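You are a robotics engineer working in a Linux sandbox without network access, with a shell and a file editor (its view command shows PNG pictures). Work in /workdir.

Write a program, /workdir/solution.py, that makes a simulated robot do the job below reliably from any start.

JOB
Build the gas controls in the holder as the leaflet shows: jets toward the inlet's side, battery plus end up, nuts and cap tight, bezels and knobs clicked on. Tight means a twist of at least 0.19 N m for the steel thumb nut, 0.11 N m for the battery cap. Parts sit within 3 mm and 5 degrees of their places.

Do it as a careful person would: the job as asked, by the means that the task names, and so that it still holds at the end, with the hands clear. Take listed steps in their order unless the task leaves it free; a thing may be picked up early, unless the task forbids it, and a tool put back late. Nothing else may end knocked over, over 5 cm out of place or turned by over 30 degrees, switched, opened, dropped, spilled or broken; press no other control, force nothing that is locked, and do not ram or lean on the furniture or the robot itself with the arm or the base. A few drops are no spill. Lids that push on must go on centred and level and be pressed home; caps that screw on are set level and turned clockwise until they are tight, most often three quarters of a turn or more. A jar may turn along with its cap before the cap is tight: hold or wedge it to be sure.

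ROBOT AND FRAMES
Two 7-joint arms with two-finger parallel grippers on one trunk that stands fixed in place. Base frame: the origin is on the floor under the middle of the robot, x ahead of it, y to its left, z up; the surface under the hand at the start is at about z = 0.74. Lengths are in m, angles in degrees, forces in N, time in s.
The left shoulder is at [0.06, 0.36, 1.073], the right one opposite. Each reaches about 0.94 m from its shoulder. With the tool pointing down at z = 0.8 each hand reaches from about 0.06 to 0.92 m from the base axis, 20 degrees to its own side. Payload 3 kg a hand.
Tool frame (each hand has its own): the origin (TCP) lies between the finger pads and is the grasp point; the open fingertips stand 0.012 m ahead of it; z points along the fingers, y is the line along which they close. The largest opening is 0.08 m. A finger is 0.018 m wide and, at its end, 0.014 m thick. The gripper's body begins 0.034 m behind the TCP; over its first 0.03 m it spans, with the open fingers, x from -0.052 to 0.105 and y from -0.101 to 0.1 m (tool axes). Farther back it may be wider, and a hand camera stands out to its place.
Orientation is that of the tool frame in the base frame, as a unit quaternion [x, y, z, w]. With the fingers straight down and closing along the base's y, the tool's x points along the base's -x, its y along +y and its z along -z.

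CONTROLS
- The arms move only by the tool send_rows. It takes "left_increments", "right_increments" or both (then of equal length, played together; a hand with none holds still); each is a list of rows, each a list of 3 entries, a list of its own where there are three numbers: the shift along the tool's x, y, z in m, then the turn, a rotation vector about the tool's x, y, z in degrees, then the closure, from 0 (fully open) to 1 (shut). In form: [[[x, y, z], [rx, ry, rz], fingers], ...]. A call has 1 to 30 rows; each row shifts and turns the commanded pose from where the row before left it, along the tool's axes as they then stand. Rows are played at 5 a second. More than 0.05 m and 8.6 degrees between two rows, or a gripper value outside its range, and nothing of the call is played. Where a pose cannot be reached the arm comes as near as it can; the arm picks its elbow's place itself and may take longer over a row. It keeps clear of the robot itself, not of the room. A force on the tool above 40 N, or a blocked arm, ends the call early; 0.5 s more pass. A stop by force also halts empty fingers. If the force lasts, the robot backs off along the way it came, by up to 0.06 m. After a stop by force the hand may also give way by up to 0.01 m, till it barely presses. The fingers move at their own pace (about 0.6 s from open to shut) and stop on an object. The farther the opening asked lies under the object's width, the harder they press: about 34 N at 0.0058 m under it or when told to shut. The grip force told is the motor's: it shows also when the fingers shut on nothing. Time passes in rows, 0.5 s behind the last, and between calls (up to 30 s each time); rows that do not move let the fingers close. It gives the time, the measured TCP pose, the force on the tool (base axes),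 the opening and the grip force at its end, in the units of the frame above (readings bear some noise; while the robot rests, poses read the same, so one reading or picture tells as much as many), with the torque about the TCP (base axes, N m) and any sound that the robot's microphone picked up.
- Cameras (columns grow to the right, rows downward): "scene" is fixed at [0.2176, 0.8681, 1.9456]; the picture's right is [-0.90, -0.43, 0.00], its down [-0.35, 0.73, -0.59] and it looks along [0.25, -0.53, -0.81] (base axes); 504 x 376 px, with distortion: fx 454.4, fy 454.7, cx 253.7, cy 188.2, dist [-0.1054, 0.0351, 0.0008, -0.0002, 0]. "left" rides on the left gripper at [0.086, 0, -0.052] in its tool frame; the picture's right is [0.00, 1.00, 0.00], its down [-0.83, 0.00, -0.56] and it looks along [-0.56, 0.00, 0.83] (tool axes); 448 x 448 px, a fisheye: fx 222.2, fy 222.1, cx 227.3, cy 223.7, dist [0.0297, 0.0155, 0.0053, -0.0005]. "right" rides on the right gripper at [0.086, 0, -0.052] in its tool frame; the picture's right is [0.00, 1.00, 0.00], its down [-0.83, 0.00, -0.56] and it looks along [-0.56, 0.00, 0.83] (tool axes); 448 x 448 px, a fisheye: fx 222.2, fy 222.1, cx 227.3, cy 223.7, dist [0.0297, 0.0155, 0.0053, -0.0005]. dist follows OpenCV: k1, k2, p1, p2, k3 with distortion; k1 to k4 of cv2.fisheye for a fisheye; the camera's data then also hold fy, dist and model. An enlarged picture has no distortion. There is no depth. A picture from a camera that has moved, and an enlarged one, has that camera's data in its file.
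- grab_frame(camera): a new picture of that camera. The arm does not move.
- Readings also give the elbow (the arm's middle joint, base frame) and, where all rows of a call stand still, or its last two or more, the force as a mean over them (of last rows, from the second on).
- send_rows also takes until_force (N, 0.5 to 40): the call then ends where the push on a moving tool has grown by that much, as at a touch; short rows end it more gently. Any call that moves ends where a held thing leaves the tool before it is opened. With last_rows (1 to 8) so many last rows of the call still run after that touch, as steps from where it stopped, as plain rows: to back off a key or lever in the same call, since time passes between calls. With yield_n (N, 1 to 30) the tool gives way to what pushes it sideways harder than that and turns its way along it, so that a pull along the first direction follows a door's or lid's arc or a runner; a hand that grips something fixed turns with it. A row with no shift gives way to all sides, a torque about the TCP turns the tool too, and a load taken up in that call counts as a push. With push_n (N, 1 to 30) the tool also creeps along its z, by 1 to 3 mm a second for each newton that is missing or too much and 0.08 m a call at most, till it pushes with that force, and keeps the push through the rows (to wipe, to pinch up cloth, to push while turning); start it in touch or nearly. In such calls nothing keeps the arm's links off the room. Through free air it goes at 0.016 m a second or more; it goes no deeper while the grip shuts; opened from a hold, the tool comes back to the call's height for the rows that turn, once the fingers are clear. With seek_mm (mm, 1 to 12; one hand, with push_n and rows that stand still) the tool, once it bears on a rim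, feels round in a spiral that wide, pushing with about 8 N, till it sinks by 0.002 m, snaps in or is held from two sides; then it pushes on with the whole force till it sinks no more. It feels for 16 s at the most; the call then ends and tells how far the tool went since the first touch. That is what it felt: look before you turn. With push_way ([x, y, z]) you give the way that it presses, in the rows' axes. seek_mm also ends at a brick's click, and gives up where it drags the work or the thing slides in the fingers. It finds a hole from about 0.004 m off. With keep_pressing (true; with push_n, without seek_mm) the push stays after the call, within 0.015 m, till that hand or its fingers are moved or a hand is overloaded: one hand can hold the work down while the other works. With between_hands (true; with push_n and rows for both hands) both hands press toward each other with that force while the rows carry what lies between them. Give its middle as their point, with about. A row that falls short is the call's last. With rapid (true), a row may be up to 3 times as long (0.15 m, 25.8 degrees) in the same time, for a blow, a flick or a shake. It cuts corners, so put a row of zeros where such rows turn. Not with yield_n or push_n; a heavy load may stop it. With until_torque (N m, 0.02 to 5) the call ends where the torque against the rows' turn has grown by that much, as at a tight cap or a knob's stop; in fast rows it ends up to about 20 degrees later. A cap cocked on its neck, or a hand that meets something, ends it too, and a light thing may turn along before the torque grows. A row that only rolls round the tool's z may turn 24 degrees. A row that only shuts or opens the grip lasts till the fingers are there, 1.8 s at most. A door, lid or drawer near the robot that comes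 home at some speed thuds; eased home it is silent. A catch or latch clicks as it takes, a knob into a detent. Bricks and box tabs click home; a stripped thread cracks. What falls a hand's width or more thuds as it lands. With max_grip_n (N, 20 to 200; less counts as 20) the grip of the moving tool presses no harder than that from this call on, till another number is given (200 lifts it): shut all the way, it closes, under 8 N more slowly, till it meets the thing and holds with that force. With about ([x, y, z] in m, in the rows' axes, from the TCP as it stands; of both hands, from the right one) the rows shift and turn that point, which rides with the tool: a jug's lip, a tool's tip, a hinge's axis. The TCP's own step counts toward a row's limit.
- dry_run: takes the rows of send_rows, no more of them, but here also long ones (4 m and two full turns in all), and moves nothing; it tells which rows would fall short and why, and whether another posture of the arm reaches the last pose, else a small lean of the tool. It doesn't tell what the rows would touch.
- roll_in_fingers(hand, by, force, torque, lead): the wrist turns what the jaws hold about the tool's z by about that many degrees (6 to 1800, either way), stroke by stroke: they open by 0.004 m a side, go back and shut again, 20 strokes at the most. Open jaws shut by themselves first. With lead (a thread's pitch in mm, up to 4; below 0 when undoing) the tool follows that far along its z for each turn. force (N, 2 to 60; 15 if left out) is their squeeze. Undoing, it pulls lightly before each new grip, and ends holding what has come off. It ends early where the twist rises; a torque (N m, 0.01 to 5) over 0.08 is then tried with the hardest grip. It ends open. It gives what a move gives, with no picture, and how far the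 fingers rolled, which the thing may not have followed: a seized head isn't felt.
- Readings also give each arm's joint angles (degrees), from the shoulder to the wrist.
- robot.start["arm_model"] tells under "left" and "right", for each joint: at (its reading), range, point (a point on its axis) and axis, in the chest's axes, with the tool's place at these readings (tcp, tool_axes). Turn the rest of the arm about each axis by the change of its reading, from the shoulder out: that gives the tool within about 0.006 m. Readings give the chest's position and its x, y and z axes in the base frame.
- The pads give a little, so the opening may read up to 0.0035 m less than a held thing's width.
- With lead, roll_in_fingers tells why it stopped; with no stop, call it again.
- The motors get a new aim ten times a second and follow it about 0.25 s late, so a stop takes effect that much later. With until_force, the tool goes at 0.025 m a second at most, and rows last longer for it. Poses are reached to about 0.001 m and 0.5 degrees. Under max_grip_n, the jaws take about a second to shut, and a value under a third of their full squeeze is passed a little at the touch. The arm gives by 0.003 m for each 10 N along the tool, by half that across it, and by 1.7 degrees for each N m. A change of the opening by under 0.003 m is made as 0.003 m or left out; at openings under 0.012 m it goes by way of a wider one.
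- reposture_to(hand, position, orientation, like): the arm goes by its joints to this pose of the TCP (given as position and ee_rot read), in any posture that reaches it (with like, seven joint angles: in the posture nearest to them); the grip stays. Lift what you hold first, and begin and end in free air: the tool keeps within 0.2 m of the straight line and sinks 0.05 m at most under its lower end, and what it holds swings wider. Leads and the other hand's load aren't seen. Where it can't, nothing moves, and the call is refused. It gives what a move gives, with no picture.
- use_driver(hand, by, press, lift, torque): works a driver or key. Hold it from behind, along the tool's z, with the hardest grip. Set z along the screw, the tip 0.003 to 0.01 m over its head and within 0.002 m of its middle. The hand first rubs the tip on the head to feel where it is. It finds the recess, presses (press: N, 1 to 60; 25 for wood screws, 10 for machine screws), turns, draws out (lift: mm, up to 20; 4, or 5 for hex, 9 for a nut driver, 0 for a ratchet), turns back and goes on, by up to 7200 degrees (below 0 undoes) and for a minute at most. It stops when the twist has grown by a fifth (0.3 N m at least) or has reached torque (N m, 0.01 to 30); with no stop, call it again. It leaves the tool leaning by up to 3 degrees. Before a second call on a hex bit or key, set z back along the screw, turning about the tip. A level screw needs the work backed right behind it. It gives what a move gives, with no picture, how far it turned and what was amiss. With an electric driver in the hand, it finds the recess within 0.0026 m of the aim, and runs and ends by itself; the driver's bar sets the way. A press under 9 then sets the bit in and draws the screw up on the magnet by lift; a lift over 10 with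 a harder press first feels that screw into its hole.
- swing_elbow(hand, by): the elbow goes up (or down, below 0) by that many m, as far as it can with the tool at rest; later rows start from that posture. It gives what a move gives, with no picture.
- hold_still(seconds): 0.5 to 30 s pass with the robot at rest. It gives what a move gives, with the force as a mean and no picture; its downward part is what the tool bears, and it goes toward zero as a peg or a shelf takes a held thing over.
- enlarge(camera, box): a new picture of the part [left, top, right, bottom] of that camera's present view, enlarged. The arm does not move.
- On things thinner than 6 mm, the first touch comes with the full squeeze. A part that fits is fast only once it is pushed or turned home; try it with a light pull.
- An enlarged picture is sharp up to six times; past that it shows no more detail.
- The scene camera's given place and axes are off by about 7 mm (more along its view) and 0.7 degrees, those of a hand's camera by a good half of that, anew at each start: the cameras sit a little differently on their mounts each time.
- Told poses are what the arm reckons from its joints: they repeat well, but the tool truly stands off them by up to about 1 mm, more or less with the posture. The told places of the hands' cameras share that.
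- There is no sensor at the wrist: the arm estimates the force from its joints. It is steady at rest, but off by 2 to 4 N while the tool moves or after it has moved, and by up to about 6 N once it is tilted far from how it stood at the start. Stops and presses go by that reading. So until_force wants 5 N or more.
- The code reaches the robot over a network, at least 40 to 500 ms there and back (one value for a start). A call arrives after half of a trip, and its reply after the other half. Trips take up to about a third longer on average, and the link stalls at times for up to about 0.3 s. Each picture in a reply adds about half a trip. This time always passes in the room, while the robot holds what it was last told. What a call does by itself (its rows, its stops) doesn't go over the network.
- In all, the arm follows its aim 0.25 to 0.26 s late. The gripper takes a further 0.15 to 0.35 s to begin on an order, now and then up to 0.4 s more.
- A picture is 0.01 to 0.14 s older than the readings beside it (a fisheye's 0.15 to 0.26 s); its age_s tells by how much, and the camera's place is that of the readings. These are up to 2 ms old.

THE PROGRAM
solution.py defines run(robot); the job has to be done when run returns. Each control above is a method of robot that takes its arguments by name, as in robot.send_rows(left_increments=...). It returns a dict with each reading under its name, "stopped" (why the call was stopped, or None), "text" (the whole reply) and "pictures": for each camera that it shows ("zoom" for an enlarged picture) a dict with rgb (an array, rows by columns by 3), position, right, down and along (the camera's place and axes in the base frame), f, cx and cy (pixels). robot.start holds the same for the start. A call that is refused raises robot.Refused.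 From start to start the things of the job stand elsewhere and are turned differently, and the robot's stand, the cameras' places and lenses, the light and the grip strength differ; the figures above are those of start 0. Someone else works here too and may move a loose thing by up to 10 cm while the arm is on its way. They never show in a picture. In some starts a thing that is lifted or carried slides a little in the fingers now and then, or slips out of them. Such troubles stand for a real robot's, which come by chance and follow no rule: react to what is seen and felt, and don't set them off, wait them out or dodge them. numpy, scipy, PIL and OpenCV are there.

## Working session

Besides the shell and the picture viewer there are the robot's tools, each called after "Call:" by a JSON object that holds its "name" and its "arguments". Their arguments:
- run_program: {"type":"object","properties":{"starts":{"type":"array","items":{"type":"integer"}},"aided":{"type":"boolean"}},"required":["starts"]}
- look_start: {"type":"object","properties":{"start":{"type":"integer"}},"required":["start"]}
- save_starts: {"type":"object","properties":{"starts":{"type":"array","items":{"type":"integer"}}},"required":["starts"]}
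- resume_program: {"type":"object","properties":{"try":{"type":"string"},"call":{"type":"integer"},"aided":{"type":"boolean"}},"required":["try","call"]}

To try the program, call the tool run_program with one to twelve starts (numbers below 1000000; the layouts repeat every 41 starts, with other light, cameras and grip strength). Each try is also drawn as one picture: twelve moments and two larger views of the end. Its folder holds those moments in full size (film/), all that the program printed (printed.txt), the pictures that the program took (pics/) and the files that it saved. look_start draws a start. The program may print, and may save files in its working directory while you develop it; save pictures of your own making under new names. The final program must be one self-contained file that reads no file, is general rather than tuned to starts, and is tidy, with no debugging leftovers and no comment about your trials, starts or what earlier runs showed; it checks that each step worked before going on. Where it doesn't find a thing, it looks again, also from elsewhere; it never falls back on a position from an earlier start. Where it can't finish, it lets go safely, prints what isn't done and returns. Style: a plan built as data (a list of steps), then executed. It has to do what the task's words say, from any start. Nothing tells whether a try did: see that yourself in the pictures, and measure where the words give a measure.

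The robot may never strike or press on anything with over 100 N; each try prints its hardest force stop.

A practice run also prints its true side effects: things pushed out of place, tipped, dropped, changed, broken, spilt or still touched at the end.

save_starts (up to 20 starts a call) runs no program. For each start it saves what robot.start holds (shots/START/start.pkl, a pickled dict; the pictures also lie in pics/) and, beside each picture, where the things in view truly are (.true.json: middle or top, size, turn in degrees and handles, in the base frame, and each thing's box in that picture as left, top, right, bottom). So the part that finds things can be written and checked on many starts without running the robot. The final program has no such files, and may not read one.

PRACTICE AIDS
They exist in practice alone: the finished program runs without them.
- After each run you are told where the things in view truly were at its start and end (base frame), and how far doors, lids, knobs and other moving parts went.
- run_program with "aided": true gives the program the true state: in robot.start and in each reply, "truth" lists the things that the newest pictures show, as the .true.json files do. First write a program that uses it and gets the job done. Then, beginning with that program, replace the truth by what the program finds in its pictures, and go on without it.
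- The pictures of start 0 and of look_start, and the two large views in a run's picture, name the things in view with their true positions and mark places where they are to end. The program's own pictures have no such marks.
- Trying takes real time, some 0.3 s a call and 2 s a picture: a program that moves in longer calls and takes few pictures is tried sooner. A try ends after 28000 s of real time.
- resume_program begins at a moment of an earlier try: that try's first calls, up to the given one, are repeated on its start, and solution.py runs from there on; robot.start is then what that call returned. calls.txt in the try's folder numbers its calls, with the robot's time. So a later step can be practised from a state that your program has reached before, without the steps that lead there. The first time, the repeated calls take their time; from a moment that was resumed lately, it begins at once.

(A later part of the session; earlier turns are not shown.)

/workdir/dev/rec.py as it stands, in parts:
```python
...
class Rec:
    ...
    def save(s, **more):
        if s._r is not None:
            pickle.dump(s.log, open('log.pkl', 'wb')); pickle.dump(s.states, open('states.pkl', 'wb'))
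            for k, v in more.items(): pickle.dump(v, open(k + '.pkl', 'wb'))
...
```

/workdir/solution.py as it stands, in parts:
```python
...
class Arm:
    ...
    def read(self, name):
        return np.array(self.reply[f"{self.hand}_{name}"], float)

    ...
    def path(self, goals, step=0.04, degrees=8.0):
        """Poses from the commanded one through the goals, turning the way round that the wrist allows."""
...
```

```bash
cd /workdir && cat py && cat final && grep -c trace solution.py; wc -l solution.py; md5sum solution.py; python3 -c "import ast;ast.parse(open('solution.py').read());print('ok')"; grep -n "screwed_on" solution.py
```

```text
#!/bin/bash
cd /workdir; export PYTHONPATH=/workdir:$PYTHONPATH OMP_NUM_THREADS=1 OPENBLAS_NUM_THREADS=1; exec python3 "$@"
#!/bin/bash
cd /workdir; python3 - <<'P'
import glob,re
s=''.join(open(f).read() for f in sorted(glob.glob('src/*.py')))
s=s.replace('\n\ndef trace(*_):\n    pass\n','')
s='\n'.join(l for l in s.split('\n') if not l.strip().startswith('trace('))
assert 'trace' not in s
open('solution.py','w').write(s)
P
python3 -m py_compile solution.py && wc -l solution.py
0
2408 solution.py
b9ea5f35d892f9a6a4f5bb266d72f542  solution.py
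ok
2250:        seat, turned = self.target(step) @ spin, self.screwed_on(step, thing)
2270:    def screwed_on(self, step, thing):
```

```bash
cd /workdir && sed -n 2205,2330p solution.py; cat dev/t39.py; (python3 -m pyflakes solution.py 2>&1 | head)
```

```text
        for thing in spares:
            for transfer in fittings(thing, self.fixed()):
                if any(self.relocate(other) for other in crowders(transfer, self.others(thing))):
                    return
        if step.kind is STRIP and spares[0].tilt < 45 and spares[0].at[0, 3] > 0.76 and self.pull_nearer(spares[0]):
            return
        if not any(self.relocate(thing, lambda moved: any(fittings(moved, self.others(thing)))) for thing in spares):
            for thing in spares:
                self.lose(thing)
            raise Trouble(f"no way to take a {step.kind.name} was found")

    def shut_in_later(self, step):
        """The small parts near the holder that the work from this step on would leave no room to take."""
        future, in_the_way = {"holder": self.holder, **self.built}, {}
        for later in PLAN[PLAN.index(step):]:
            in_the_way[later.kind] = self.fixed() + list(future.values())
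            future[later.name] = Thing(later.kind, future[later.on].at @ pose(np.array(later.place) * MM))
        for thing in [thing for kind in SMALL_PARTS for thing in self.spares(kind) if kind in in_the_way]:
            if HOLDER.shape.depth(apply(inverse(self.holder.at), thing.corners)).min() < 0.08:
                if not can_set(self.arms, thing, None if thing.tilt > 60 else 0, in_the_way[thing.kind]):
                    yield thing

    def aim_at(self, arm, step, tool):
        """Measure, with the hand that is to work there, the part that carries the step's part."""
        base, views = self.built.get(step.on, self.holder), []
        for mark in step.marks:
            point = apply(self.target(step), np.array(mark) * MM)
            stops = (islice(vantages(arm, point, 0.19, self.things), 2) if mark[0]
                     else viewpoints(arm, tool, point, self.things))
            views += self.views_from(arm, stops, point, 0.03)
        free, others = (0, 1, 2, 5) if len(step.marks) > 1 else SHIFTS, self.others(base)
        level, _ = refit(base.shape, base.at, views, (0, 1), others, widest=5)
        at, support = max(refit(base.shape, base.at, views, free, others),
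                          fit(base.shape, level, views, WIDTHS[-4:], free, others), key=lambda found: found[1])
        if support < 0.25:
            self.scan(point * (1, 1, 0) + TABLE * UP, 0.12)
            raise Trouble(f"its place on the {base.kind.name} is not seen")
        base.at = at

    def fit_in(self, step, transfer):
        arm, hold, thing = transfer.arm, transfer.hold, transfer.hold.thing
        spin = inverse(self.target(step)) @ transfer.tool @ inverse(hold.tool)
        if not lies_under(thing, Thing(step.kind, self.target(step))):
            with arm.working_at(transfer.tool):
                self.aim_at(arm, step, shift(0, 0, min(step.entry, 15) * MM) @ transfer.tool)
        seat, turned = self.target(step) @ spin, self.screwed_on(step, thing)
        if turned:
            self.grip(arm, hold)
            arm.held = hold
        else:
            self.take(arm, hold)
            arm.sounds = ""
            with arm.working_at(transfer.tool):
                if not any(self.insert(arm, step, seat) for _ in range(2)):
                    raise Blocked("it does not go in")
        if step.thread:
            self.screw(arm, step.thread, seat, turned)
            self.count_in(step, thing)
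        thing.at = seat
        self.let_go(arm, hold.width + 0.01)
        if step.clicks and self.press_home(arm, thing):
            self.count_in(step, thing)
        elif not step.thread and not self.measure(arm, thing, seat @ hold.tool, leaving=True):
            self.lose(thing)

    def screwed_on(self, step, thing):
        """By about how many degrees a part is screwed on already, judging by its height; 0 if it may be loose."""
        x, y, height = (thing.at - self.target(step))[:3, 3] / MM
        if not step.thread or np.hypot(x, y) > 3 or thing.tilt > 6 or height < -3:
            return 0.0
        turned = step.thread.turn - max(height, 0.0) / step.thread.lead * 360
        return turned if turned > 0.4 * step.thread.turn else 0.0

    def sits(self, step, thing):
        """Whether a part that needs no screwing lies in its place, if not yet clicked home."""
        seat = Thing(thing.kind, self.target(step))
        off = thing.middle - seat.middle
        off[2] -= np.clip(off[2], 0, step.slack * MM * step.clicks)
        turned = angle_apart(thing.at, seat.at) if thing.kind.keyed else thing.tilt
        return not step.thread and np.linalg.norm(off) < 3 * MM and turned < 6

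    def finish(self, step, thing):
        """Count a part that sits in its place as built in, once it is pressed home if it clicks."""
        seat = Thing(thing.kind, self.target(step))
        thing.at = pose(thing.middle - seat.middle) @ seat.at
        if step.clicks:
            arm = self.nearest_arm(thing.middle)
            overs = [pose(thing.middle + 0.06 * UP) @ turn("z", yaw) @ DOWN for yaw in (0, 90, -90)]
            others = self.others(thing)
            self.travel(arm, min(overs, key=lambda tool: hand_cost(arm, shift(0, 0, -0.035) @ tool, 0.015, others)))
            self.press_home(arm, thing)
        self.count_in(step, thing)

    def count_in(self, step, thing):
        thing.loose = False
        self.built[step.name] = thing

    def lose(self, thing):
        """A part that is lost near its place may have fallen into it, so look there first."""
        step, others = self.step, self.others(thing)
        seat = Thing(step.kind, self.target(step))
        if thing.kind is step.kind and np.linalg.norm((thing.middle - seat.middle)[:2]) < 0.03:
            arm = self.nearest_arm(seat.middle)
            arm.opening = OPEN
            stops = islice(vantages(arm, seat.middle, 0.17, self.things), 2)
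            views = self.views_from(arm, stops, seat.middle, min(seat.shape.radius + 0.015, 0.13))
            fits = [refit(seat.shape, shift(0, 0, height * MM) @ seat.at, views, blockers=others, widest=5)[0]
                    for height in {0, min(step.slack, 6), min(step.entry, 12)}]
            matches = [judge(step.kind, at, views, others, WIDTHS[-2:], close_up=True) for at in fits]
            match = max(matches, key=lambda m: m.support + m.likeness)
            if match.support + match.likeness > 1.25:
                thing.at, thing.seen = match.thing.at, True
                return
        super().lose(thing)

    def insert(self, arm, step, seat):
        """Lower the held part into its place, feeling for the hole if it stops on the rim. Tells whether it went in."""
        hold = arm.held

        def height():
            return (hold.carried(arm.measured).at[2, 3] - seat[2, 3]) / MM

        hovers = [shift(0, 0, (step.entry + above) * MM) @ seat @ hold.tool for above in range(26, 60, 4)]
        hover = next((tool for tool in hovers if room_along(arm, [tool], self.others(hold.thing)) > 0.01), hovers[-1])
        self.travel(arm, hover)
        self.look_at_load(arm)
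from dv import *
run='045_start39'; sts=pickle.load(open(f'runs/{run}/states.pkl','rb')); log=pickle.load(open(f'runs/{run}/log.pkl','rb')); print([k for k in sts if 580<k<760])
step=[s for s in PLAN if s.name=='nut 2'][0]
for n in [k for k in sts if 580<k<760]:
    rec,b=restore(None,run,n,Builder,offline=True); print(n,[round(b.screwed_on(step,t)) for t in b.spares(NUT)])
rec,b=restore(None,run,min(k for k in sts if k>=619),Builder,offline=True); b.step=step
nut=b.spares(NUT)[0]; nut.at=pose((0.538,-0.2227,0.8262)); calls=[]
def grip(arm,hold): arm.aim=hold.thing.at@hold.tool; calls.append('grip'); return arm.aim
b.grip=grip
for a in b.arms:
    def command(c,a=a,**k): calls.append((c,k)); a.reply={**a.reply,'stopped':'the twist rose to the torque asked for','fingers rolled':60.0,f'{a.hand}_finger_gap':0.037}
    a.command=command; a.move=lambda *g,**k: calls.append(('move',g[-1][:3,3].round(4))); a.set_opening=lambda o: calls.append(('open',o))
b.advance(step); print(calls,'nut 2' in b.built)
python3.13: No module named pyflakes
```

```bash
cd /workdir && sed -i 's/min(k for k in sts if k>=619)/589/' dev/t39.py && (timeout 60 ./py dev/t39.py 2>&1 | tail -20); md5sum solution.py; grep -c trace solution.py; grep -n "def screw(" -A48 solution.py
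```

```text
[589]
589 [0]
['grip', ('roll_in_fingers', {'by': 900, 'force': 60, 'torque': 0.26, 'lead': 1.0}), ('move', array([ 0.538 , -0.2227,  0.8405])), ('roll_in_fingers', {'by': 900, 'force': 60, 'torque': 0.26, 'lead': 1.0}), ('move', array([ 0.538 , -0.2227,  0.8404])), ('open', 0.0345), ('move', array([ 0.538 , -0.2227,  0.8887]))] True
b9ea5f35d892f9a6a4f5bb266d72f542  solution.py
0
2340:    def screw(self, arm, thread, seat, turned):
2341-        """Turn the held part till it is tight, also under a new grip. If it misses the thread, take it off again."""
2342-        start, tight = arm.aim, 0
2343-        grips = [pose((*start[:2, 3], seat[2, 3] + 14.5 * MM), start[:3, :3]) @ turn("z", by) for by in (0, 180)]
2344-        grip = max(grips, key=arm.kinematics.room_to_screw)
2345-        while tight < 2 and turned < 2 * thread.turn:
2346-            arm.command("roll_in_fingers", by=900, force=60, torque=thread.torque, lead=thread.lead)
2347-            tight = tight + 1 if "torque asked for" in (arm.reply["stopped"] or "") else 0
2348-            turned += max(arm.reply.get("fingers rolled", 0.0), 50.0)
2349-            if arm.gap < arm.held.width:
2350-                break
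2351-            arm.opening = arm.held.width + 0.009
2352-            arm.move(shift(0, 0, max(thread.turn - turned, 0) / 360 * thread.lead * MM) @ grip)
2353-        if tight == 2 and turned > 0.7 * thread.turn:
2354-            return
2355-        for _ in range(4):
2356-            arm.command("roll_in_fingers", by=-1440, force=30, lead=-thread.lead)
2357-            if arm.reply["stopped"]:
2358-                break
2359-        arm.set_opening(0.0)
2360-        arm.follow([shift(0, 0, height) @ arm.aim for height in np.arange(0.004, 0.03, 0.004)])
2361-        arm.move(shift(0, 0, 0.03) @ start)
2362-        raise Trouble("it does not screw on")
2363-
2364-    def press_home(self, arm, thing):
2365-        """Press on a part with the fingertips, harder each time, till it snaps. Tells whether it did."""
2366-        top = apply(thing.at, (0, 0, thing.shape.high[2]))
2367-        tool = upright(pose(top + 0.012 * UP, arm.aim[:3, :3]))
2368-        arm.set_opening(0.015)
2369-        arm.home_in(shift(0, 0, 0.007) @ tool, -UP)
2370-        for force in (20, 28, 35):
2371-            if "snap" not in arm.sounds:
2372-                arm.press(0.022, force, MM)
2373-        arm.move(shift(0, 0, 0.035) @ tool, step=0.012)
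2374-        return "snap" in arm.sounds
2375-
2376-
2377-TRIES = 20
2378-SLANTS = (-20, -10, 0, 10, 20)
2379-ENDS = ((-160, 0, 15), (160, 0, 15))
2380-PLAN = [
2381-    Step("manifold", MANIFOLD, "holder", (0, 0, 27.4), entry=16, marks=ENDS, slants=SLANTS),
2382-    *[Step(f"valve {n}", VALVE, "manifold", (x, 0, 20), entry=14) for n, x in enumerate(PORTS, 1)],
2383-    *[Step(f"spacer {n}", SPACER, "manifold", (x, 0, 20), entry=48, marks=((0, 0, 30),), spins=(0, 90, 180, 270))
2384-      for n, x in enumerate(STUDS, 1)],
2385-    Step("strip", STRIP, "manifold", (0, 0, 37.9), entry=12.5, marks=ENDS, slants=SLANTS),
2386-    *[Step(f"nut {n}", NUT, "manifold", (x, 0, 58.5), entry=10, marks=((0, 0, 5),), slack=8.3,
2387-           thread=Thread(0.26, 1.0, 2160)) for n, x in enumerate(STUDS, 1)],
2388-    Step("battery", BATTERY, "strip", (TUBE, 0, 5.2), entry=40, marks=((0, 0, 32),), slack=16, let_go=12),
```

Call:
{"name": "run_program", "arguments": {"starts": [135,140,145,150,155,157,160,162,163,170]}}

```text
start 135: the program ran to its end; ended at 2036 s after 806 calls; force stops 0; side effects: none; picture: runs/046_start135/film.png
truly, at the start (base frame, m): gas manifold middle [0.655, 0.06, 0.774], turned -91.0 degrees; control strip middle [0.752, 0.083, 0.762], turned -90.0 degrees; gas valve middle [0.674, 0.561, 0.779], turned -69.0 degrees; gas valve middle [0.734, 0.512, 0.779], turned -178.0 degrees; gas valve middle [0.449, 0.331, 0.779], turned 71.0 degrees; white spacer middle [0.598, 0.283, 0.747], turned 90.0 degrees; white spacer middle [0.783, 0.366, 0.758], turned 163.0 degrees; teal battery middle [0.373, -0.265, 0.765], turned -175.0 degrees; black bezel middle [0.49, -0.183, 0.751], turned 25.0 degrees; small silver knob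 middle [0.51, 0.047, 0.765], turned -55.0 degrees; black bezel middle [0.649, -0.328, 0.761], turned 132.0 degrees; small silver knob middle [0.569, -0.176, 0.767], turned -19.0 degrees; black bezel middle [0.437, -0.074, 0.747], turned -92.0 degrees; small silver knob middle [0.766, -0.183, 0.753], turned 74.0 degrees; steel thumb nut middle [0.555, 0.555, 0.747], turned 58.0 degrees; steel thumb nut middle [0.595, 0.08, 0.752], turned -102.0 degrees
truly, at the end (base frame, m): gas manifold middle [0.551, 0.087, 0.801], turned -90.0 degrees; control strip middle [0.539, 0.088, 0.827], turned -90.0 degrees; gas valve middle [0.552, 0.192, 0.812], turned -90.0 degrees; gas valve middle [0.552, 0.112, 0.812], turned -90.0 degrees; gas valve middle [0.551, 0.033, 0.812], turned -90.0 degrees; white spacer middle [0.539, -0.073, 0.805], turned 38.0 degrees; white spacer middle [0.539, 0.247, 0.805], turned 72.0 degrees; teal battery middle [0.538, -0.026, 0.835], turned 159.0 degrees; black bezel middle [0.538, 0.033, 0.828], turned -67.0 degrees; small silver knob middle [0.54, 0.192, 0.85], turned -91.0 degrees; black bezel middle [0.539, 0.193, 0.828], turned -140.0 degrees; small silver knob middle [0.54, 0.112, 0.85], turned -89.0 degrees; black bezel middle [0.539, 0.113, 0.828], turned -39.0 degrees; small silver knob middle [0.539, 0.033, 0.85], turned -88.0 degrees; steel thumb nut middle [0.539, 0.247, 0.833], turned -109.0 degrees; steel thumb nut middle [0.539, -0.073, 0.833], turned 107.0 degrees
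The gas controls are built.

start 140: the program ran to its end; ended at 1946 s after 790 calls; force stops 0; side effects: none; picture: runs/046_start140/film.png
truly, at the start (base frame, m): gas manifold middle [0.717, -0.077, 0.774], turned -89.0 degrees; control strip middle [0.852, -0.037, 0.762], turned -89.0 degrees; gas valve middle [0.848, 0.281, 0.779], turned -94.0 degrees; gas valve middle [0.641, 0.006, 0.791], turned -109.0 degrees; gas valve middle [0.551, 0.199, 0.779], turned 45.0 degrees; white spacer middle [0.835, 0.182, 0.758], turned 43.0 degrees; white spacer middle [0.575, 0.046, 0.758], turned -12.0 degrees; teal battery middle [0.876, -0.272, 0.765], turned 118.0 degrees; black bezel middle [0.584, -0.314, 0.751], turned -109.0 degrees; small silver knob middle [0.724, -0.562, 0.753], turned -135.0 degrees; black bezel middle [0.823, -0.334, 0.751], turned -165.0 degrees; small silver knob middle [0.668, -0.397, 0.767], turned -134.0 degrees; black bezel middle [0.631, -0.572, 0.747], turned -106.0 degrees; small silver knob middle [0.584, -0.442, 0.761], turned 45.0 degrees; steel thumb nut middle [0.543, 0.089, 0.747], turned 33.0 degrees; steel thumb nut middle [0.545, -0.027, 0.747], turned -114.0 degrees
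truly, at the end (base frame, m): gas manifold middle [0.651, -0.064, 0.801], turned -90.0 degrees; control strip middle [0.639, -0.063, 0.827], turned -90.0 degrees; gas valve middle [0.651, 0.041, 0.812], turned -91.0 degrees; gas valve middle [0.651, -0.039, 0.812], turned -90.0 degrees; gas valve middle [0.651, -0.119, 0.812], turned -91.0 degrees; white spacer middle [0.639, 0.097, 0.805], turned -34.0 degrees; white spacer middle [0.639, -0.224, 0.805], turned -20.0 degrees; black bezel middle [0.639, -0.038, 0.828], turned -15.0 degrees; small silver knob middle [0.639, 0.042, 0.85], turned -91.0 degrees; black bezel middle [0.638, -0.118, 0.828], turned 166.0 degrees; small silver knob middle [0.639, -0.039, 0.85], turned -91.0 degrees; black bezel middle [0.639, 0.042, 0.828], turned 10.0 degrees; small silver knob middle [0.639, -0.119, 0.85], turned -91.0 degrees; steel thumb nut middle [0.639, 0.096, 0.833], turned -52.0 degrees; steel thumb nut middle [0.639, -0.224, 0.833], turned -49.0 degrees; battery cap middle [0.638, -0.177, 0.855], turned 80.0 degrees
knob 1: it slipped out of the right hand
The gas controls are built.

start 145: the program ran to its end; ended at 2290 s after 765 calls; force stops 0; side effects: none; picture: runs/046_start145/film.png
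truly, at the start (base frame, m): gas manifold middle [0.65, -0.058, 0.774], turned -89.0 degrees; control strip middle [0.747, -0.048, 0.762], turned -93.0 degrees; gas valve middle [0.587, 0.447, 0.779], turned 0.0 degrees; gas valve middle [0.549, -0.031, 0.791], turned 150.0 degrees; gas valve middle [0.468, 0.081, 0.779], turned 117.0 degrees; white spacer middle [0.454, 0.356, 0.772], turned -137.0 degrees; white spacer middle [0.665, 0.421, 0.758], turned 168.0 degrees; teal battery middle [0.336, -0.084, 0.765], turned -135.0 degrees; black bezel middle [0.481, -0.293, 0.751], turned 115.0 degrees; small silver knob middle [0.512, -0.125, 0.765], turned 21.0 degrees; black bezel middle [0.578, -0.571, 0.747], turned -43.0 degrees; small silver knob middle [0.472, -0.45, 0.761], turned -133.0 degrees; black bezel middle [0.696, -0.29, 0.761], turned -64.0 degrees; small silver knob middle [0.621, -0.348, 0.767], turned -118.0 degrees; steel thumb nut middle [0.369, 0.208, 0.752], turned 118.0 degrees; steel thumb nut middle [0.55, 0.175, 0.75], turned -152.0 degrees
truly, at the end (base frame, m): gas manifold middle [0.551, -0.063, 0.801], turned -90.0 degrees; control strip middle [0.54, -0.063, 0.827], turned -90.0 degrees; gas valve middle [0.551, -0.038, 0.812], turned -90.0 degrees; gas valve middle [0.551, 0.042, 0.812], turned -91.0 degrees; gas valve middle [0.551, -0.118, 0.812], turned -90.0 degrees; white spacer middle [0.539, 0.097, 0.805], turned 133.0 degrees; white spacer middle [0.539, -0.222, 0.805], turned 72.0 degrees; teal battery middle [0.54, -0.177, 0.835], turned -169.0 degrees; black bezel middle [0.54, -0.118, 0.828], turned 32.0 degrees; small silver knob middle [0.539, -0.038, 0.85], turned -88.0 degrees; black bezel middle [0.54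, 0.042, 0.828], turned 70.0 degrees; small silver knob middle [0.539, -0.118, 0.85], turned -92.0 degrees; black bezel middle [0.54, -0.038, 0.828], turned 17.0 degrees; small silver knob middle [0.539, 0.043, 0.85], turned -91.0 degrees; steel thumb nut middle [0.539, -0.223, 0.833], turned 65.0 degrees; steel thumb nut middle [0.539, 0.097, 0.833], turned -157.0 degrees
The gas controls are built.

start 150: the program ran to its end; ended at 2249 s after 864 calls; force stops 0; side effects: none; picture: runs/046_start150/film.png
truly, at the start (base frame, m): gas manifold middle [0.535, 0.16, 0.774], turned 99.0 degrees; control strip middle [0.876, 0.053, 0.762], turned -88.0 degrees; gas valve middle [0.776, 0.247, 0.779], turned 102.0 degrees; gas valve middle [0.813, 0.579, 0.779], turned 35.0 degrees; gas valve middle [0.938, 0.336, 0.779], turned -178.0 degrees; white spacer middle [0.644, 0.231, 0.758], turned -38.0 degrees; white spacer middle [0.805, 0.353, 0.772], turned -110.0 degrees; teal battery middle [0.77, -0.122, 0.765], turned -49.0 degrees; black bezel middle [0.75, -0.368, 0.761], turned 120.0 degrees; small silver knob middle [0.79, -0.05, 0.753], turned 60.0 degrees; black bezel middle [0.64, -0.052, 0.75], turned -32.0 degrees; small silver knob middle [0.926, -0.241, 0.753], turned -150.0 degrees; black bezel middle [0.584, -0.253, 0.747], turned -44.0 degrees; small silver knob middle [0.667, -0.366, 0.767], turned 143.0 degrees; steel thumb nut middle [0.613, 0.499, 0.747], turned -47.0 degrees; steel thumb nut middle [0.742, 0.067, 0.747], turned -178.0 degrees
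truly, at the end (base frame, m): gas manifold middle [0.701, 0.087, 0.801], turned -90.0 degrees; control strip middle [0.688, 0.087, 0.827], turned -90.0 degrees; gas valve middle [0.701, 0.191, 0.812], turned -91.0 degrees; gas valve middle [0.702, 0.112, 0.812], turned -90.0 degrees; gas valve middle [0.702, 0.032, 0.812], turned -90.0 degrees; white spacer middle [0.689, -0.074, 0.805], turned 64.0 degrees; white spacer middle [0.689, 0.247, 0.805], turned 100.0 degrees; teal battery middle [0.688, -0.027, 0.835], turned 38.0 degrees; black bezel middle [0.688, 0.032, 0.828], turned -91.0 degrees; small silver knob middle [0.689, 0.191, 0.85], turned -90.0 degrees; black bezel middle [0.689, 0.192, 0.828], turned -43.0 degrees; small silver knob middle [0.69, 0.032, 0.85], turned -91.0 degrees; black bezel middle [0.689, 0.112, 0.828], turned 34.0 degrees; small silver knob middle [0.69, 0.112, 0.85], turned -90.0 degrees; steel thumb nut middle [0.689, 0.247, 0.833], turned -179.0 degrees; steel thumb nut middle [0.689, -0.073, 0.833], turned 68.0 degrees
bezel 3: it slipped out of the right hand
bezel 3: it slipped out of the right hand
The gas controls are built.

start 155: the program ran to its end; ended at 2432 s after 903 calls; force stops 0; side effects: none; picture: runs/046_start155/film.png
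truly, at the start (base frame, m): gas manifold middle [0.693, 0.039, 0.774], turned -93.0 degrees; control strip middle [0.789, 0.077, 0.762], turned -85.0 degrees; gas valve middle [0.484, 0.386, 0.793], turned -31.0 degrees; gas valve middle [0.791, 0.375, 0.779], turned -111.0 degrees; gas valve middle [0.423, 0.219, 0.752], turned 67.0 degrees; white spacer middle [0.561, 0.373, 0.772], turned 113.0 degrees; white spacer middle [0.712, 0.511, 0.758], turned -136.0 degrees; teal battery middle [0.69, -0.162, 0.765], turned -28.0 degrees; black bezel middle [0.641, -0.423, 0.761], turned -132.0 degrees; small silver knob middle [0.747, -0.351, 0.767], turned 125.0 degrees; black bezel middle [0.525, -0.398, 0.747], turned -151.0 degrees; small silver knob middle [0.629, -0.345, 0.767], turned 170.0 degrees; black bezel middle [0.546, -0.103, 0.755], turned 18.0 degrees; small silver knob middle [0.837, -0.252, 0.753], turned 73.0 degrees; steel thumb nut middle [0.594, 0.104, 0.759], turned -4.0 degrees; steel thumb nut middle [0.653, 0.32, 0.752], turned -64.0 degrees
truly, at the end (base frame, m): gas manifold middle [0.601, 0.037, 0.801], turned -90.0 degrees; control strip middle [0.589, 0.037, 0.827], turned -90.0 degrees; gas valve middle [0.602, 0.061, 0.812], turned -90.0 degrees; gas valve middle [0.602, 0.141, 0.812], turned -90.0 degrees; gas valve middle [0.602, -0.018, 0.812], turned -90.0 degrees; white spacer middle [0.589, -0.124, 0.805], turned 20.0 degrees; white spacer middle [0.589, 0.197, 0.805], turned 123.0 degrees; teal battery middle [0.589, -0.077, 0.835], turned 44.0 degrees; black bezel middle [0.589, 0.062, 0.828], turned -35.0 degrees; small silver knob middle [0.59, 0.061, 0.85], turned -92.0 degrees; black bezel middle [0.588, -0.018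, 0.828], turned -56.0 degrees; small silver knob middle [0.59, 0.141, 0.85], turned -90.0 degrees; black bezel middle [0.589, 0.142, 0.828], turned -166.0 degrees; small silver knob middle [0.59, -0.018, 0.85], turned -90.0 degrees; steel thumb nut middle [0.589, 0.197, 0.833], turned 22.0 degrees; steel thumb nut middle [0.589, -0.123, 0.833], turned 20.0 degrees
manifold: it slipped out of the left hand
manifold: it slipped out of the left hand
manifold: the left hand met something
The gas controls are built.

start 157: the program ran to its end; ended at 1911 s after 714 calls; force stops 0; side effects: none; picture: runs/046_start157/film.png
truly, at the start (base frame, m): gas manifold middle [0.685, 0.153, 0.774], turned 86.0 degrees; control strip middle [0.799, 0.162, 0.762], turned -90.0 degrees; gas valve middle [0.83, 0.418, 0.779], turned 51.0 degrees; gas valve middle [0.52, 0.152, 0.779], turned -43.0 degrees; gas valve middle [0.593, 0.461, 0.793], turned 115.0 degrees; white spacer middle [0.76, 0.388, 0.758], turned -24.0 degrees; white spacer middle [0.525, 0.539, 0.758], turned 167.0 degrees; teal battery middle [0.59, -0.377, 0.765], turned -116.0 degrees; black bezel middle [0.539, -0.057, 0.75], turned 160.0 degrees; small silver knob middle [0.822, -0.19, 0.753], turned 52.0 degrees; black bezel middle [0.801, -0.103, 0.747], turned -167.0 degrees; small silver knob middle [0.664, -0.104, 0.767], turned -120.0 degrees; black bezel middle [0.507, -0.261, 0.747], turned 153.0 degrees; small silver knob middle [0.795, -0.279, 0.753], turned -40.0 degrees; steel thumb nut middle [0.585, 0.591, 0.747], turned -101.0 degrees; steel thumb nut middle [0.7, 0.595, 0.747], turned -3.0 degrees
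truly, at the end (base frame, m): gas manifold middle [0.601, 0.137, 0.801], turned -90.0 degrees; control strip middle [0.588, 0.137, 0.827], turned -90.0 degrees; gas valve middle [0.601, 0.082, 0.812], turned -90.0 degrees; gas valve middle [0.602, 0.242, 0.812], turned -90.0 degrees; gas valve middle [0.602, 0.162, 0.812], turned -90.0 degrees; white spacer middle [0.589, -0.023, 0.805], turned -117.0 degrees; white spacer middle [0.59, 0.297, 0.805], turned 55.0 degrees; teal battery middle [0.588, 0.023, 0.835], turned -24.0 degrees; black bezel middle [0.589, 0.162, 0.828], turned -103.0 degrees; small silver knob middle [0.589, 0.082, 0.85], turned -91.0 degrees; black bezel middle [0.589, 0.242, 0.828], turned -98.0 degrees; small silver knob middle [0.59, 0.242, 0.85], turned -90.0 degrees; black bezel middle [0.588, 0.082, 0.828], turned -129.0 degrees; small silver knob middle [0.59, 0.162, 0.85], turned -90.0 degrees; steel thumb nut middle [0.589, 0.297, 0.833], turned 60.0 degrees; steel thumb nut middle [0.589, -0.023, 0.833], turned 162.0 degrees
cap: the cap is not where it was
The gas controls are built.

start 160: the program ran to its end; ended at 1828 s after 695 calls; force stops 0; side effects: none; picture: runs/046_start160/film.png
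truly, at the start (base frame, m): gas manifold middle [0.688, -0.082, 0.774], turned -89.0 degrees; control strip middle [0.787, -0.051, 0.762], turned -87.0 degrees; gas valve middle [0.63, 0.419, 0.779], turned -168.0 degrees; gas valve middle [0.816, 0.241, 0.779], turned -177.0 degrees; gas valve middle [0.527, 0.265, 0.779], turned -168.0 degrees; white spacer middle [0.722, 0.181, 0.772], turned -48.0 degrees; white spacer middle [0.589, 0.387, 0.758], turned -20.0 degrees; teal battery middle [0.501, -0.231, 0.765], turned 36.0 degrees; black bezel middle [0.797, -0.399, 0.747], turned -80.0 degrees; small silver knob middle [0.731, -0.434, 0.767], turned 62.0 degrees; black bezel middle [0.6, -0.272, 0.76], turned 168.0 degrees; small silver knob middle [0.667, -0.337, 0.767], turned -12.0 degrees; black bezel middle [0.647, -0.494, 0.761], turned -154.0 degrees; small silver knob middle [0.572, -0.567, 0.753], turned -137.0 degrees; steel thumb nut middle [0.588, -0.063, 0.759], turned 28.0 degrees; steel thumb nut middle [0.576, 0.182, 0.761], turned -147.0 degrees
truly, at the end (base frame, m): gas manifold middle [0.601, -0.063, 0.801], turned -90.0 degrees; control strip middle [0.589, -0.063, 0.827], turned -90.0 degrees; gas valve middle [0.602, -0.119, 0.812], turned -90.0 degrees; gas valve middle [0.601, -0.039, 0.812], turned -90.0 degrees; gas valve middle [0.602, 0.042, 0.812], turned -90.0 degrees; white spacer middle [0.589, 0.097, 0.805], turned -123.0 degrees; white spacer middle [0.588, -0.224, 0.805], turned 171.0 degrees; teal battery middle [0.589, -0.178, 0.835], turned 125.0 degrees; black bezel middle [0.589, 0.042, 0.828], turned 13.0 degrees; small silver knob middle [0.59, -0.119, 0.85], turned -89.0 degrees; black bezel middle [0.588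, -0.118, 0.828], turned -130.0 degrees; small silver knob middle [0.589, -0.039, 0.85], turned -91.0 degrees; black bezel middle [0.589, -0.038, 0.828], turned -51.0 degrees; small silver knob middle [0.59, 0.042, 0.85], turned -90.0 degrees; steel thumb nut middle [0.589, 0.097, 0.833], turned 66.0 degrees; steel thumb nut middle [0.589, -0.223, 0.833], turned 153.0 degrees
The gas controls are built.

start 162: the program ran to its end; ended at 2156 s after 854 calls; force stops 0; side effects: none; picture: runs/046_start162/film.png
truly, at the start (base frame, m): gas manifold middle [0.642, -0.081, 0.774], turned -94.0 degrees; control strip middle [0.724, -0.063, 0.762], turned -90.0 degrees; gas valve middle [0.498, 0.247, 0.793], turned -165.0 degrees; gas valve middle [0.553, 0.468, 0.752], turned 45.0 degrees; gas valve middle [0.402, 0.373, 0.752], turned -174.0 degrees; white spacer middle [0.776, 0.056, 0.758], turned -14.0 degrees; white spacer middle [0.538, 0.132, 0.77], turned -134.0 degrees; teal battery middle [0.465, -0.532, 0.765], turned 18.0 degrees; black bezel middle [0.547, -0.068, 0.759], turned -153.0 degrees; small silver knob middle [0.539, -0.523, 0.767], turned -83.0 degrees; black bezel middle [0.558, -0.454, 0.761], turned -161.0 degrees; small silver knob middle [0.541, -0.163, 0.765], turned 61.0 degrees; black bezel middle [0.732, -0.471, 0.751], turned -42.0 degrees; small silver knob middle [0.441, -0.234, 0.753], turned -155.0 degrees; steel thumb nut middle [0.74, 0.34, 0.747], turned 71.0 degrees; steel thumb nut middle [0.695, 0.409, 0.747], turned 47.0 degrees
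truly, at the end (base frame, m): gas manifold middle [0.551, -0.062, 0.801], turned -90.0 degrees; control strip middle [0.539, -0.062, 0.827], turned -90.0 degrees; gas valve middle [0.551, 0.042, 0.812], turned -90.0 degrees; gas valve middle [0.551, -0.038, 0.812], turned -90.0 degrees; gas valve middle [0.551, -0.118, 0.812], turned -90.0 degrees; white spacer middle [0.539, -0.223, 0.805], turned -94.0 degrees; white spacer middle [0.54, 0.098, 0.805], turned -128.0 degrees; black bezel middle [0.539, -0.037, 0.828], turned 154.0 degrees; small silver knob middle [0.539, -0.118, 0.85], turned -89.0 degrees; black bezel middle [0.538, -0.117, 0.828], turned 50.0 degrees; small silver knob middle [0.539, -0.038, 0.85], turned -90.0 degrees; steel thumb nut middle [0.539, 0.098, 0.833], turned -44.0 degrees; steel thumb nut middle [0.539, -0.222, 0.833], turned -75.0 degrees; battery cap middle [0.538, -0.176, 0.855], turned 77.0 degrees; small parts board middle [0.559, 0.839, 0.753], turned -90.0 degrees; wind guard middle [0.7, 0.765, 0.767], turned -90.0 degrees
valve 2: the valve is not where it was
The gas controls are built.

start 163: the program ran to its end; ended at 2362 s after 881 calls; force stops 0; side effects: none; picture: runs/046_start163/film.png
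truly, at the start (base frame, m): gas manifold middle [0.795, -0.027, 0.774], turned -92.0 degrees; control strip middle [0.874, -0.013, 0.762], turned -90.0 degrees; gas valve middle [0.685, 0.225, 0.766], turned -62.0 degrees; gas valve middle [0.693, -0.022, 0.791], turned 8.0 degrees; gas valve middle [0.627, 0.406, 0.779], turned -115.0 degrees; white spacer middle [0.592, 0.208, 0.758], turned 139.0 degrees; white spacer middle [0.742, 0.449, 0.758], turned -165.0 degrees; teal battery middle [0.927, -0.129, 0.765], turned 160.0 degrees; black bezel middle [0.888, -0.304, 0.747], turned 140.0 degrees; small silver knob middle [0.596, -0.063, 0.753], turned 72.0 degrees; black bezel middle [0.723, -0.37, 0.761], turned 8.0 degrees; small silver knob middle [0.874, -0.403, 0.761], turned 131.0 degrees; black bezel middle [0.607, -0.367, 0.747], turned -117.0 degrees; small silver knob middle [0.835, -0.496, 0.753], turned 64.0 degrees; steel thumb nut middle [0.94, 0.338, 0.752], turned -83.0 degrees; steel thumb nut middle [0.842, 0.389, 0.761], turned -119.0 degrees
truly, at the end (base frame, m): gas manifold middle [0.701, -0.013, 0.801], turned -90.0 degrees; control strip middle [0.689, -0.014, 0.827], turned -90.0 degrees; gas valve middle [0.702, -0.068, 0.812], turned -90.0 degrees; gas valve middle [0.702, 0.012, 0.812], turned -90.0 degrees; gas valve middle [0.702, 0.092, 0.812], turned -90.0 degrees; white spacer middle [0.689, 0.146, 0.805], turned 65.0 degrees; white spacer middle [0.689, -0.173, 0.805], turned -161.0 degrees; teal battery middle [0.688, -0.128, 0.835], turned 167.0 degrees; black bezel middle [0.689, -0.069, 0.828], turned -175.0 degrees; small silver knob middle [0.69, 0.012, 0.85], turned -88.0 degrees; black bezel middle [0.689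, 0.011, 0.828], turned 99.0 degrees; small silver knob middle [0.69, -0.068, 0.85], turned -91.0 degrees; black bezel middle [0.689, 0.091, 0.828], turned -26.0 degrees; small silver knob middle [0.69, 0.092, 0.85], turned -89.0 degrees; steel thumb nut middle [0.689, -0.173, 0.833], turned 54.0 degrees; steel thumb nut middle [0.689, 0.147, 0.833], turned 132.0 degrees
valve 3: the left hand met something
The gas controls are built.

start 170: the program ran to its end; ended at 2785 s after 960 calls; force stops 0; side effects: none; picture: runs/046_start170/film.png
truly, at the start (base frame, m): gas manifold middle [0.737, 0.029, 0.774], turned -96.0 degrees; control strip middle [0.835, 0.061, 0.762], turned -93.0 degrees; gas valve middle [0.782, 0.211, 0.766], turned 17.0 degrees; gas valve middle [0.727, 0.354, 0.793], turned 126.0 degrees; gas valve middle [0.551, 0.467, 0.752], turned 177.0 degrees; white spacer middle [0.562, 0.314, 0.758], turned -177.0 degrees; white spacer middle [0.587, 0.356, 0.747], turned 91.0 degrees; teal battery middle [0.56, -0.021, 0.765], turned -21.0 degrees; black bezel middle [0.597, -0.252, 0.761], turned 54.0 degrees; small silver knob middle [0.737, -0.214, 0.767], turned -58.0 degrees; black bezel middle [0.627, -0.052, 0.759], turned -140.0 degrees; small silver knob middle [0.698, -0.467, 0.753], turned -85.0 degrees; black bezel middle [0.532, -0.384, 0.747], turned 87.0 degrees; small silver knob middle [0.803, -0.206, 0.76], turned -170.0 degrees; steel thumb nut middle [0.813, 0.506, 0.747], turned 155.0 degrees; steel thumb nut middle [0.652, 0.252, 0.752], turned -10.0 degrees
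truly, at the end (base frame, m): gas manifold middle [0.651, 0.037, 0.801], turned -90.0 degrees; control strip middle [0.639, 0.037, 0.827], turned -90.0 degrees; gas valve middle [0.651, 0.062, 0.812], turned -91.0 degrees; gas valve middle [0.652, 0.142, 0.812], turned -91.0 degrees; gas valve middle [0.651, -0.019, 0.812], turned -91.0 degrees; white spacer middle [0.639, 0.196, 0.805], turned 97.0 degrees; white spacer middle [0.639, -0.123, 0.805], turned -38.0 degrees; teal battery middle [0.639, -0.077, 0.835], turned -103.0 degrees; black bezel middle [0.639, 0.062, 0.828], turned 133.0 degrees; small silver knob middle [0.64, 0.142, 0.85], turned -91.0 degrees; black bezel middle [0.639, 0.142, 0.828], turned -98.0 degrees; small silver knob middle [0.639, 0.062, 0.85], turned -91.0 degrees; black bezel middle [0.638, -0.018, 0.828], turned -180.0 degrees; small silver knob middle [0.639, -0.019, 0.85], turned -90.0 degrees; steel thumb nut middle [0.639, 0.197, 0.833], turned 14.0 degrees; steel thumb nut middle [0.639, -0.123, 0.833], turned 134.0 degrees
manifold: it slipped out of the right hand
valve 3: the valve is not where it was
nut 1: it slipped out of the left hand
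knob 3: it slipped out of the right hand
The gas controls are built.
```

View /workdir/runs/046_start162/film.png

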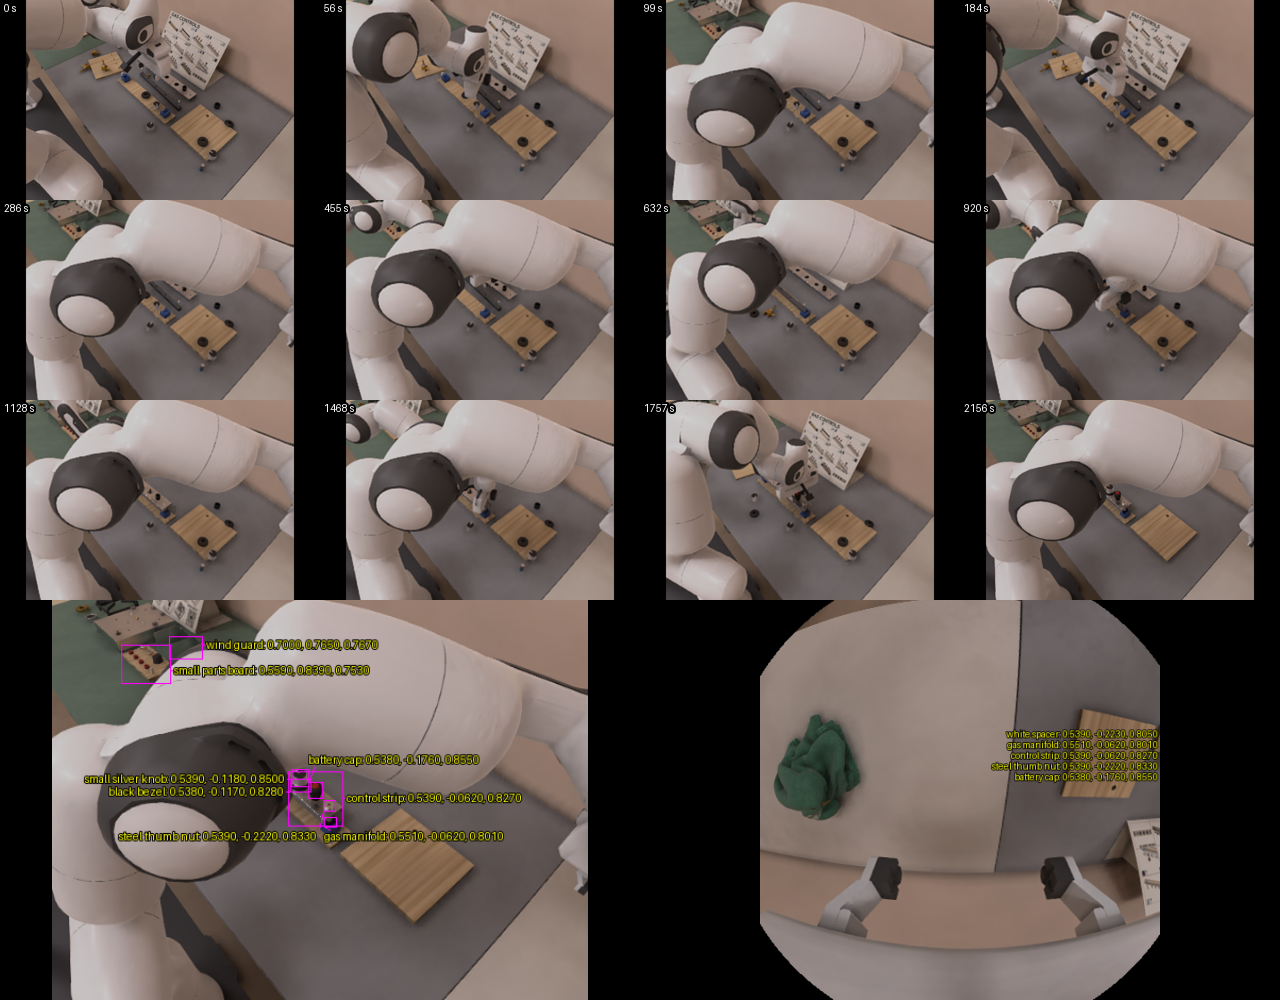

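```bash
cd /workdir && md5sum solution.py && ls runs/046_start162 runs/046_start162/film; ls runs/046_start162/pics | tail -12; tail -8 runs/046_start162/calls.txt | cut -c1-250; for d in runs/046_*; do echo $d; cat $d/printed.txt; done
```

```text
b9ea5f35d892f9a6a4f5bb266d72f542  solution.py
runs/046_start162:
calls.txt
film
film.png
pics
printed.txt
solution.py

runs/046_start162/film:
00_0s.png
01_56s.png
02_99s.png
03_184s.png
04_286s.png
05_455s.png
06_632s.png
07_920s.png
08_1128s.png
09_1468s.png
10_1757s.png
11_2156s.png
867_zoom.json
867_zoom.png
885_zoom.json
885_zoom.png
887_zoom.json
887_zoom.png
889_zoom.json
889_zoom.png
891_zoom.json
891_zoom.png
900_zoom.json
900_zoom.png
847 2137.1 s send_rows
848 2138.2 s send_rows
849 2139.2 s send_rows
850 2140.2 s send_rows
851 2145.2 s send_rows
852 2147.1 s send_rows
853 2154.1 s send_rows
854 2156.3 s send_rows
runs/046_start135
The gas controls are built.
runs/046_start140
knob 1: it slipped out of the right hand
The gas controls are built.
runs/046_start145
The gas controls are built.
runs/046_start150
bezel 3: it slipped out of the right hand
bezel 3: it slipped out of the right hand
The gas controls are built.
runs/046_start155
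manifold: it slipped out of the left hand
manifold: it slipped out of the left hand
manifold: the left hand met something
The gas controls are built.
runs/046_start157
cap: the cap is not where it was
The gas controls are built.
runs/046_start160
The gas controls are built.
runs/046_start162
valve 2: the valve is not where it was
The gas controls are built.
runs/046_start163
valve 3: the left hand met something
The gas controls are built.
runs/046_start170
manifold: it slipped out of the right hand
valve 3: the valve is not where it was
nut 1: it slipped out of the left hand
knob 3: it slipped out of the right hand
The gas controls are built.
```

```bash
cd /workdir && cat > dev/t40.py <<'P'
import glob,os
from PIL import Image, ImageDraw
runs=sorted(glob.glob('runs/046_start*'))
for part,rs in enumerate((runs[:5],runs[5:])):
    W=300;N=6
    im=Image.new('RGB',(W*N,W*len(rs)))
    for i,r in enumerate(rs):
        ps=sorted(glob.glob(r+'/pics/*.png'),key=lambda p:int(os.path.basename(p).split('_')[0]))[-N:]
        for j,p in enumerate(ps):
            t=Image.open(p).convert('RGB').resize((W,W)); ImageDraw.Draw(t).text((3,3),r[-3:]+' '+os.path.basename(p),fill=(255,255,0))
            im.paste(t,(j*W,i*W))
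    im.save(f'dev/end046_{part}.png')
P
./py dev/t40.py; sed -n 2388,2408p solution.py; grep -n "def run" -B2 -A25 solution.py | tail -5; for d in runs/046_*; do echo $d $(grep -c roll_in_fingers $d/calls.txt); done
```

```text
    Step("battery", BATTERY, "strip", (TUBE, 0, 5.2), entry=40, marks=((0, 0, 32),), slack=16, let_go=12),
    Step("cap", CAP, "strip", (TUBE, 0, 37.2), entry=9, slack=5.5, thread=Thread(0.2, 1.5, 700)),
    *[Step(f"bezel {n}", BEZEL, "strip", (x, 0, 16.1), entry=5, marks=((0, 0, 5),), slack=2.8, let_go=2, clicks=True)
      for n, x in enumerate(PORTS, 1)],
    *[Step(f"knob {n}", KNOB, f"valve {n}", (0, 0, 49.5), entry=13.5, marks=((0, 0, 6),), slack=6, let_go=1.5,
           clicks=True) for n in (1, 2, 3)],
]


def run(robot):
    builder = Builder(robot)
    try:
        if any(builder.survey() for _ in range(3)):
            for step in PLAN:
                if not builder.carry_out(step):
                    break
    except Exception as error:
        print(f"Stopped by {error!r}")
    builder.withdraw()
    undone = [step.name for step in PLAN if step.name not in builder.built]
    print("Not done: " + ", ".join(undone) if undone else "The gas controls are built.")
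2404-    except Exception as error:
2405-        print(f"Stopped by {error!r}")
2406-    builder.withdraw()
2407-    undone = [step.name for step in PLAN if step.name not in builder.built]
2408-    print("Not done: " + ", ".join(undone) if undone else "The gas controls are built.")
runs/046_start135 10
runs/046_start140 10
runs/046_start145 10
runs/046_start150 10
runs/046_start155 10
runs/046_start157 10
runs/046_start160 10
runs/046_start162 10
runs/046_start163 10
runs/046_start170 10
```

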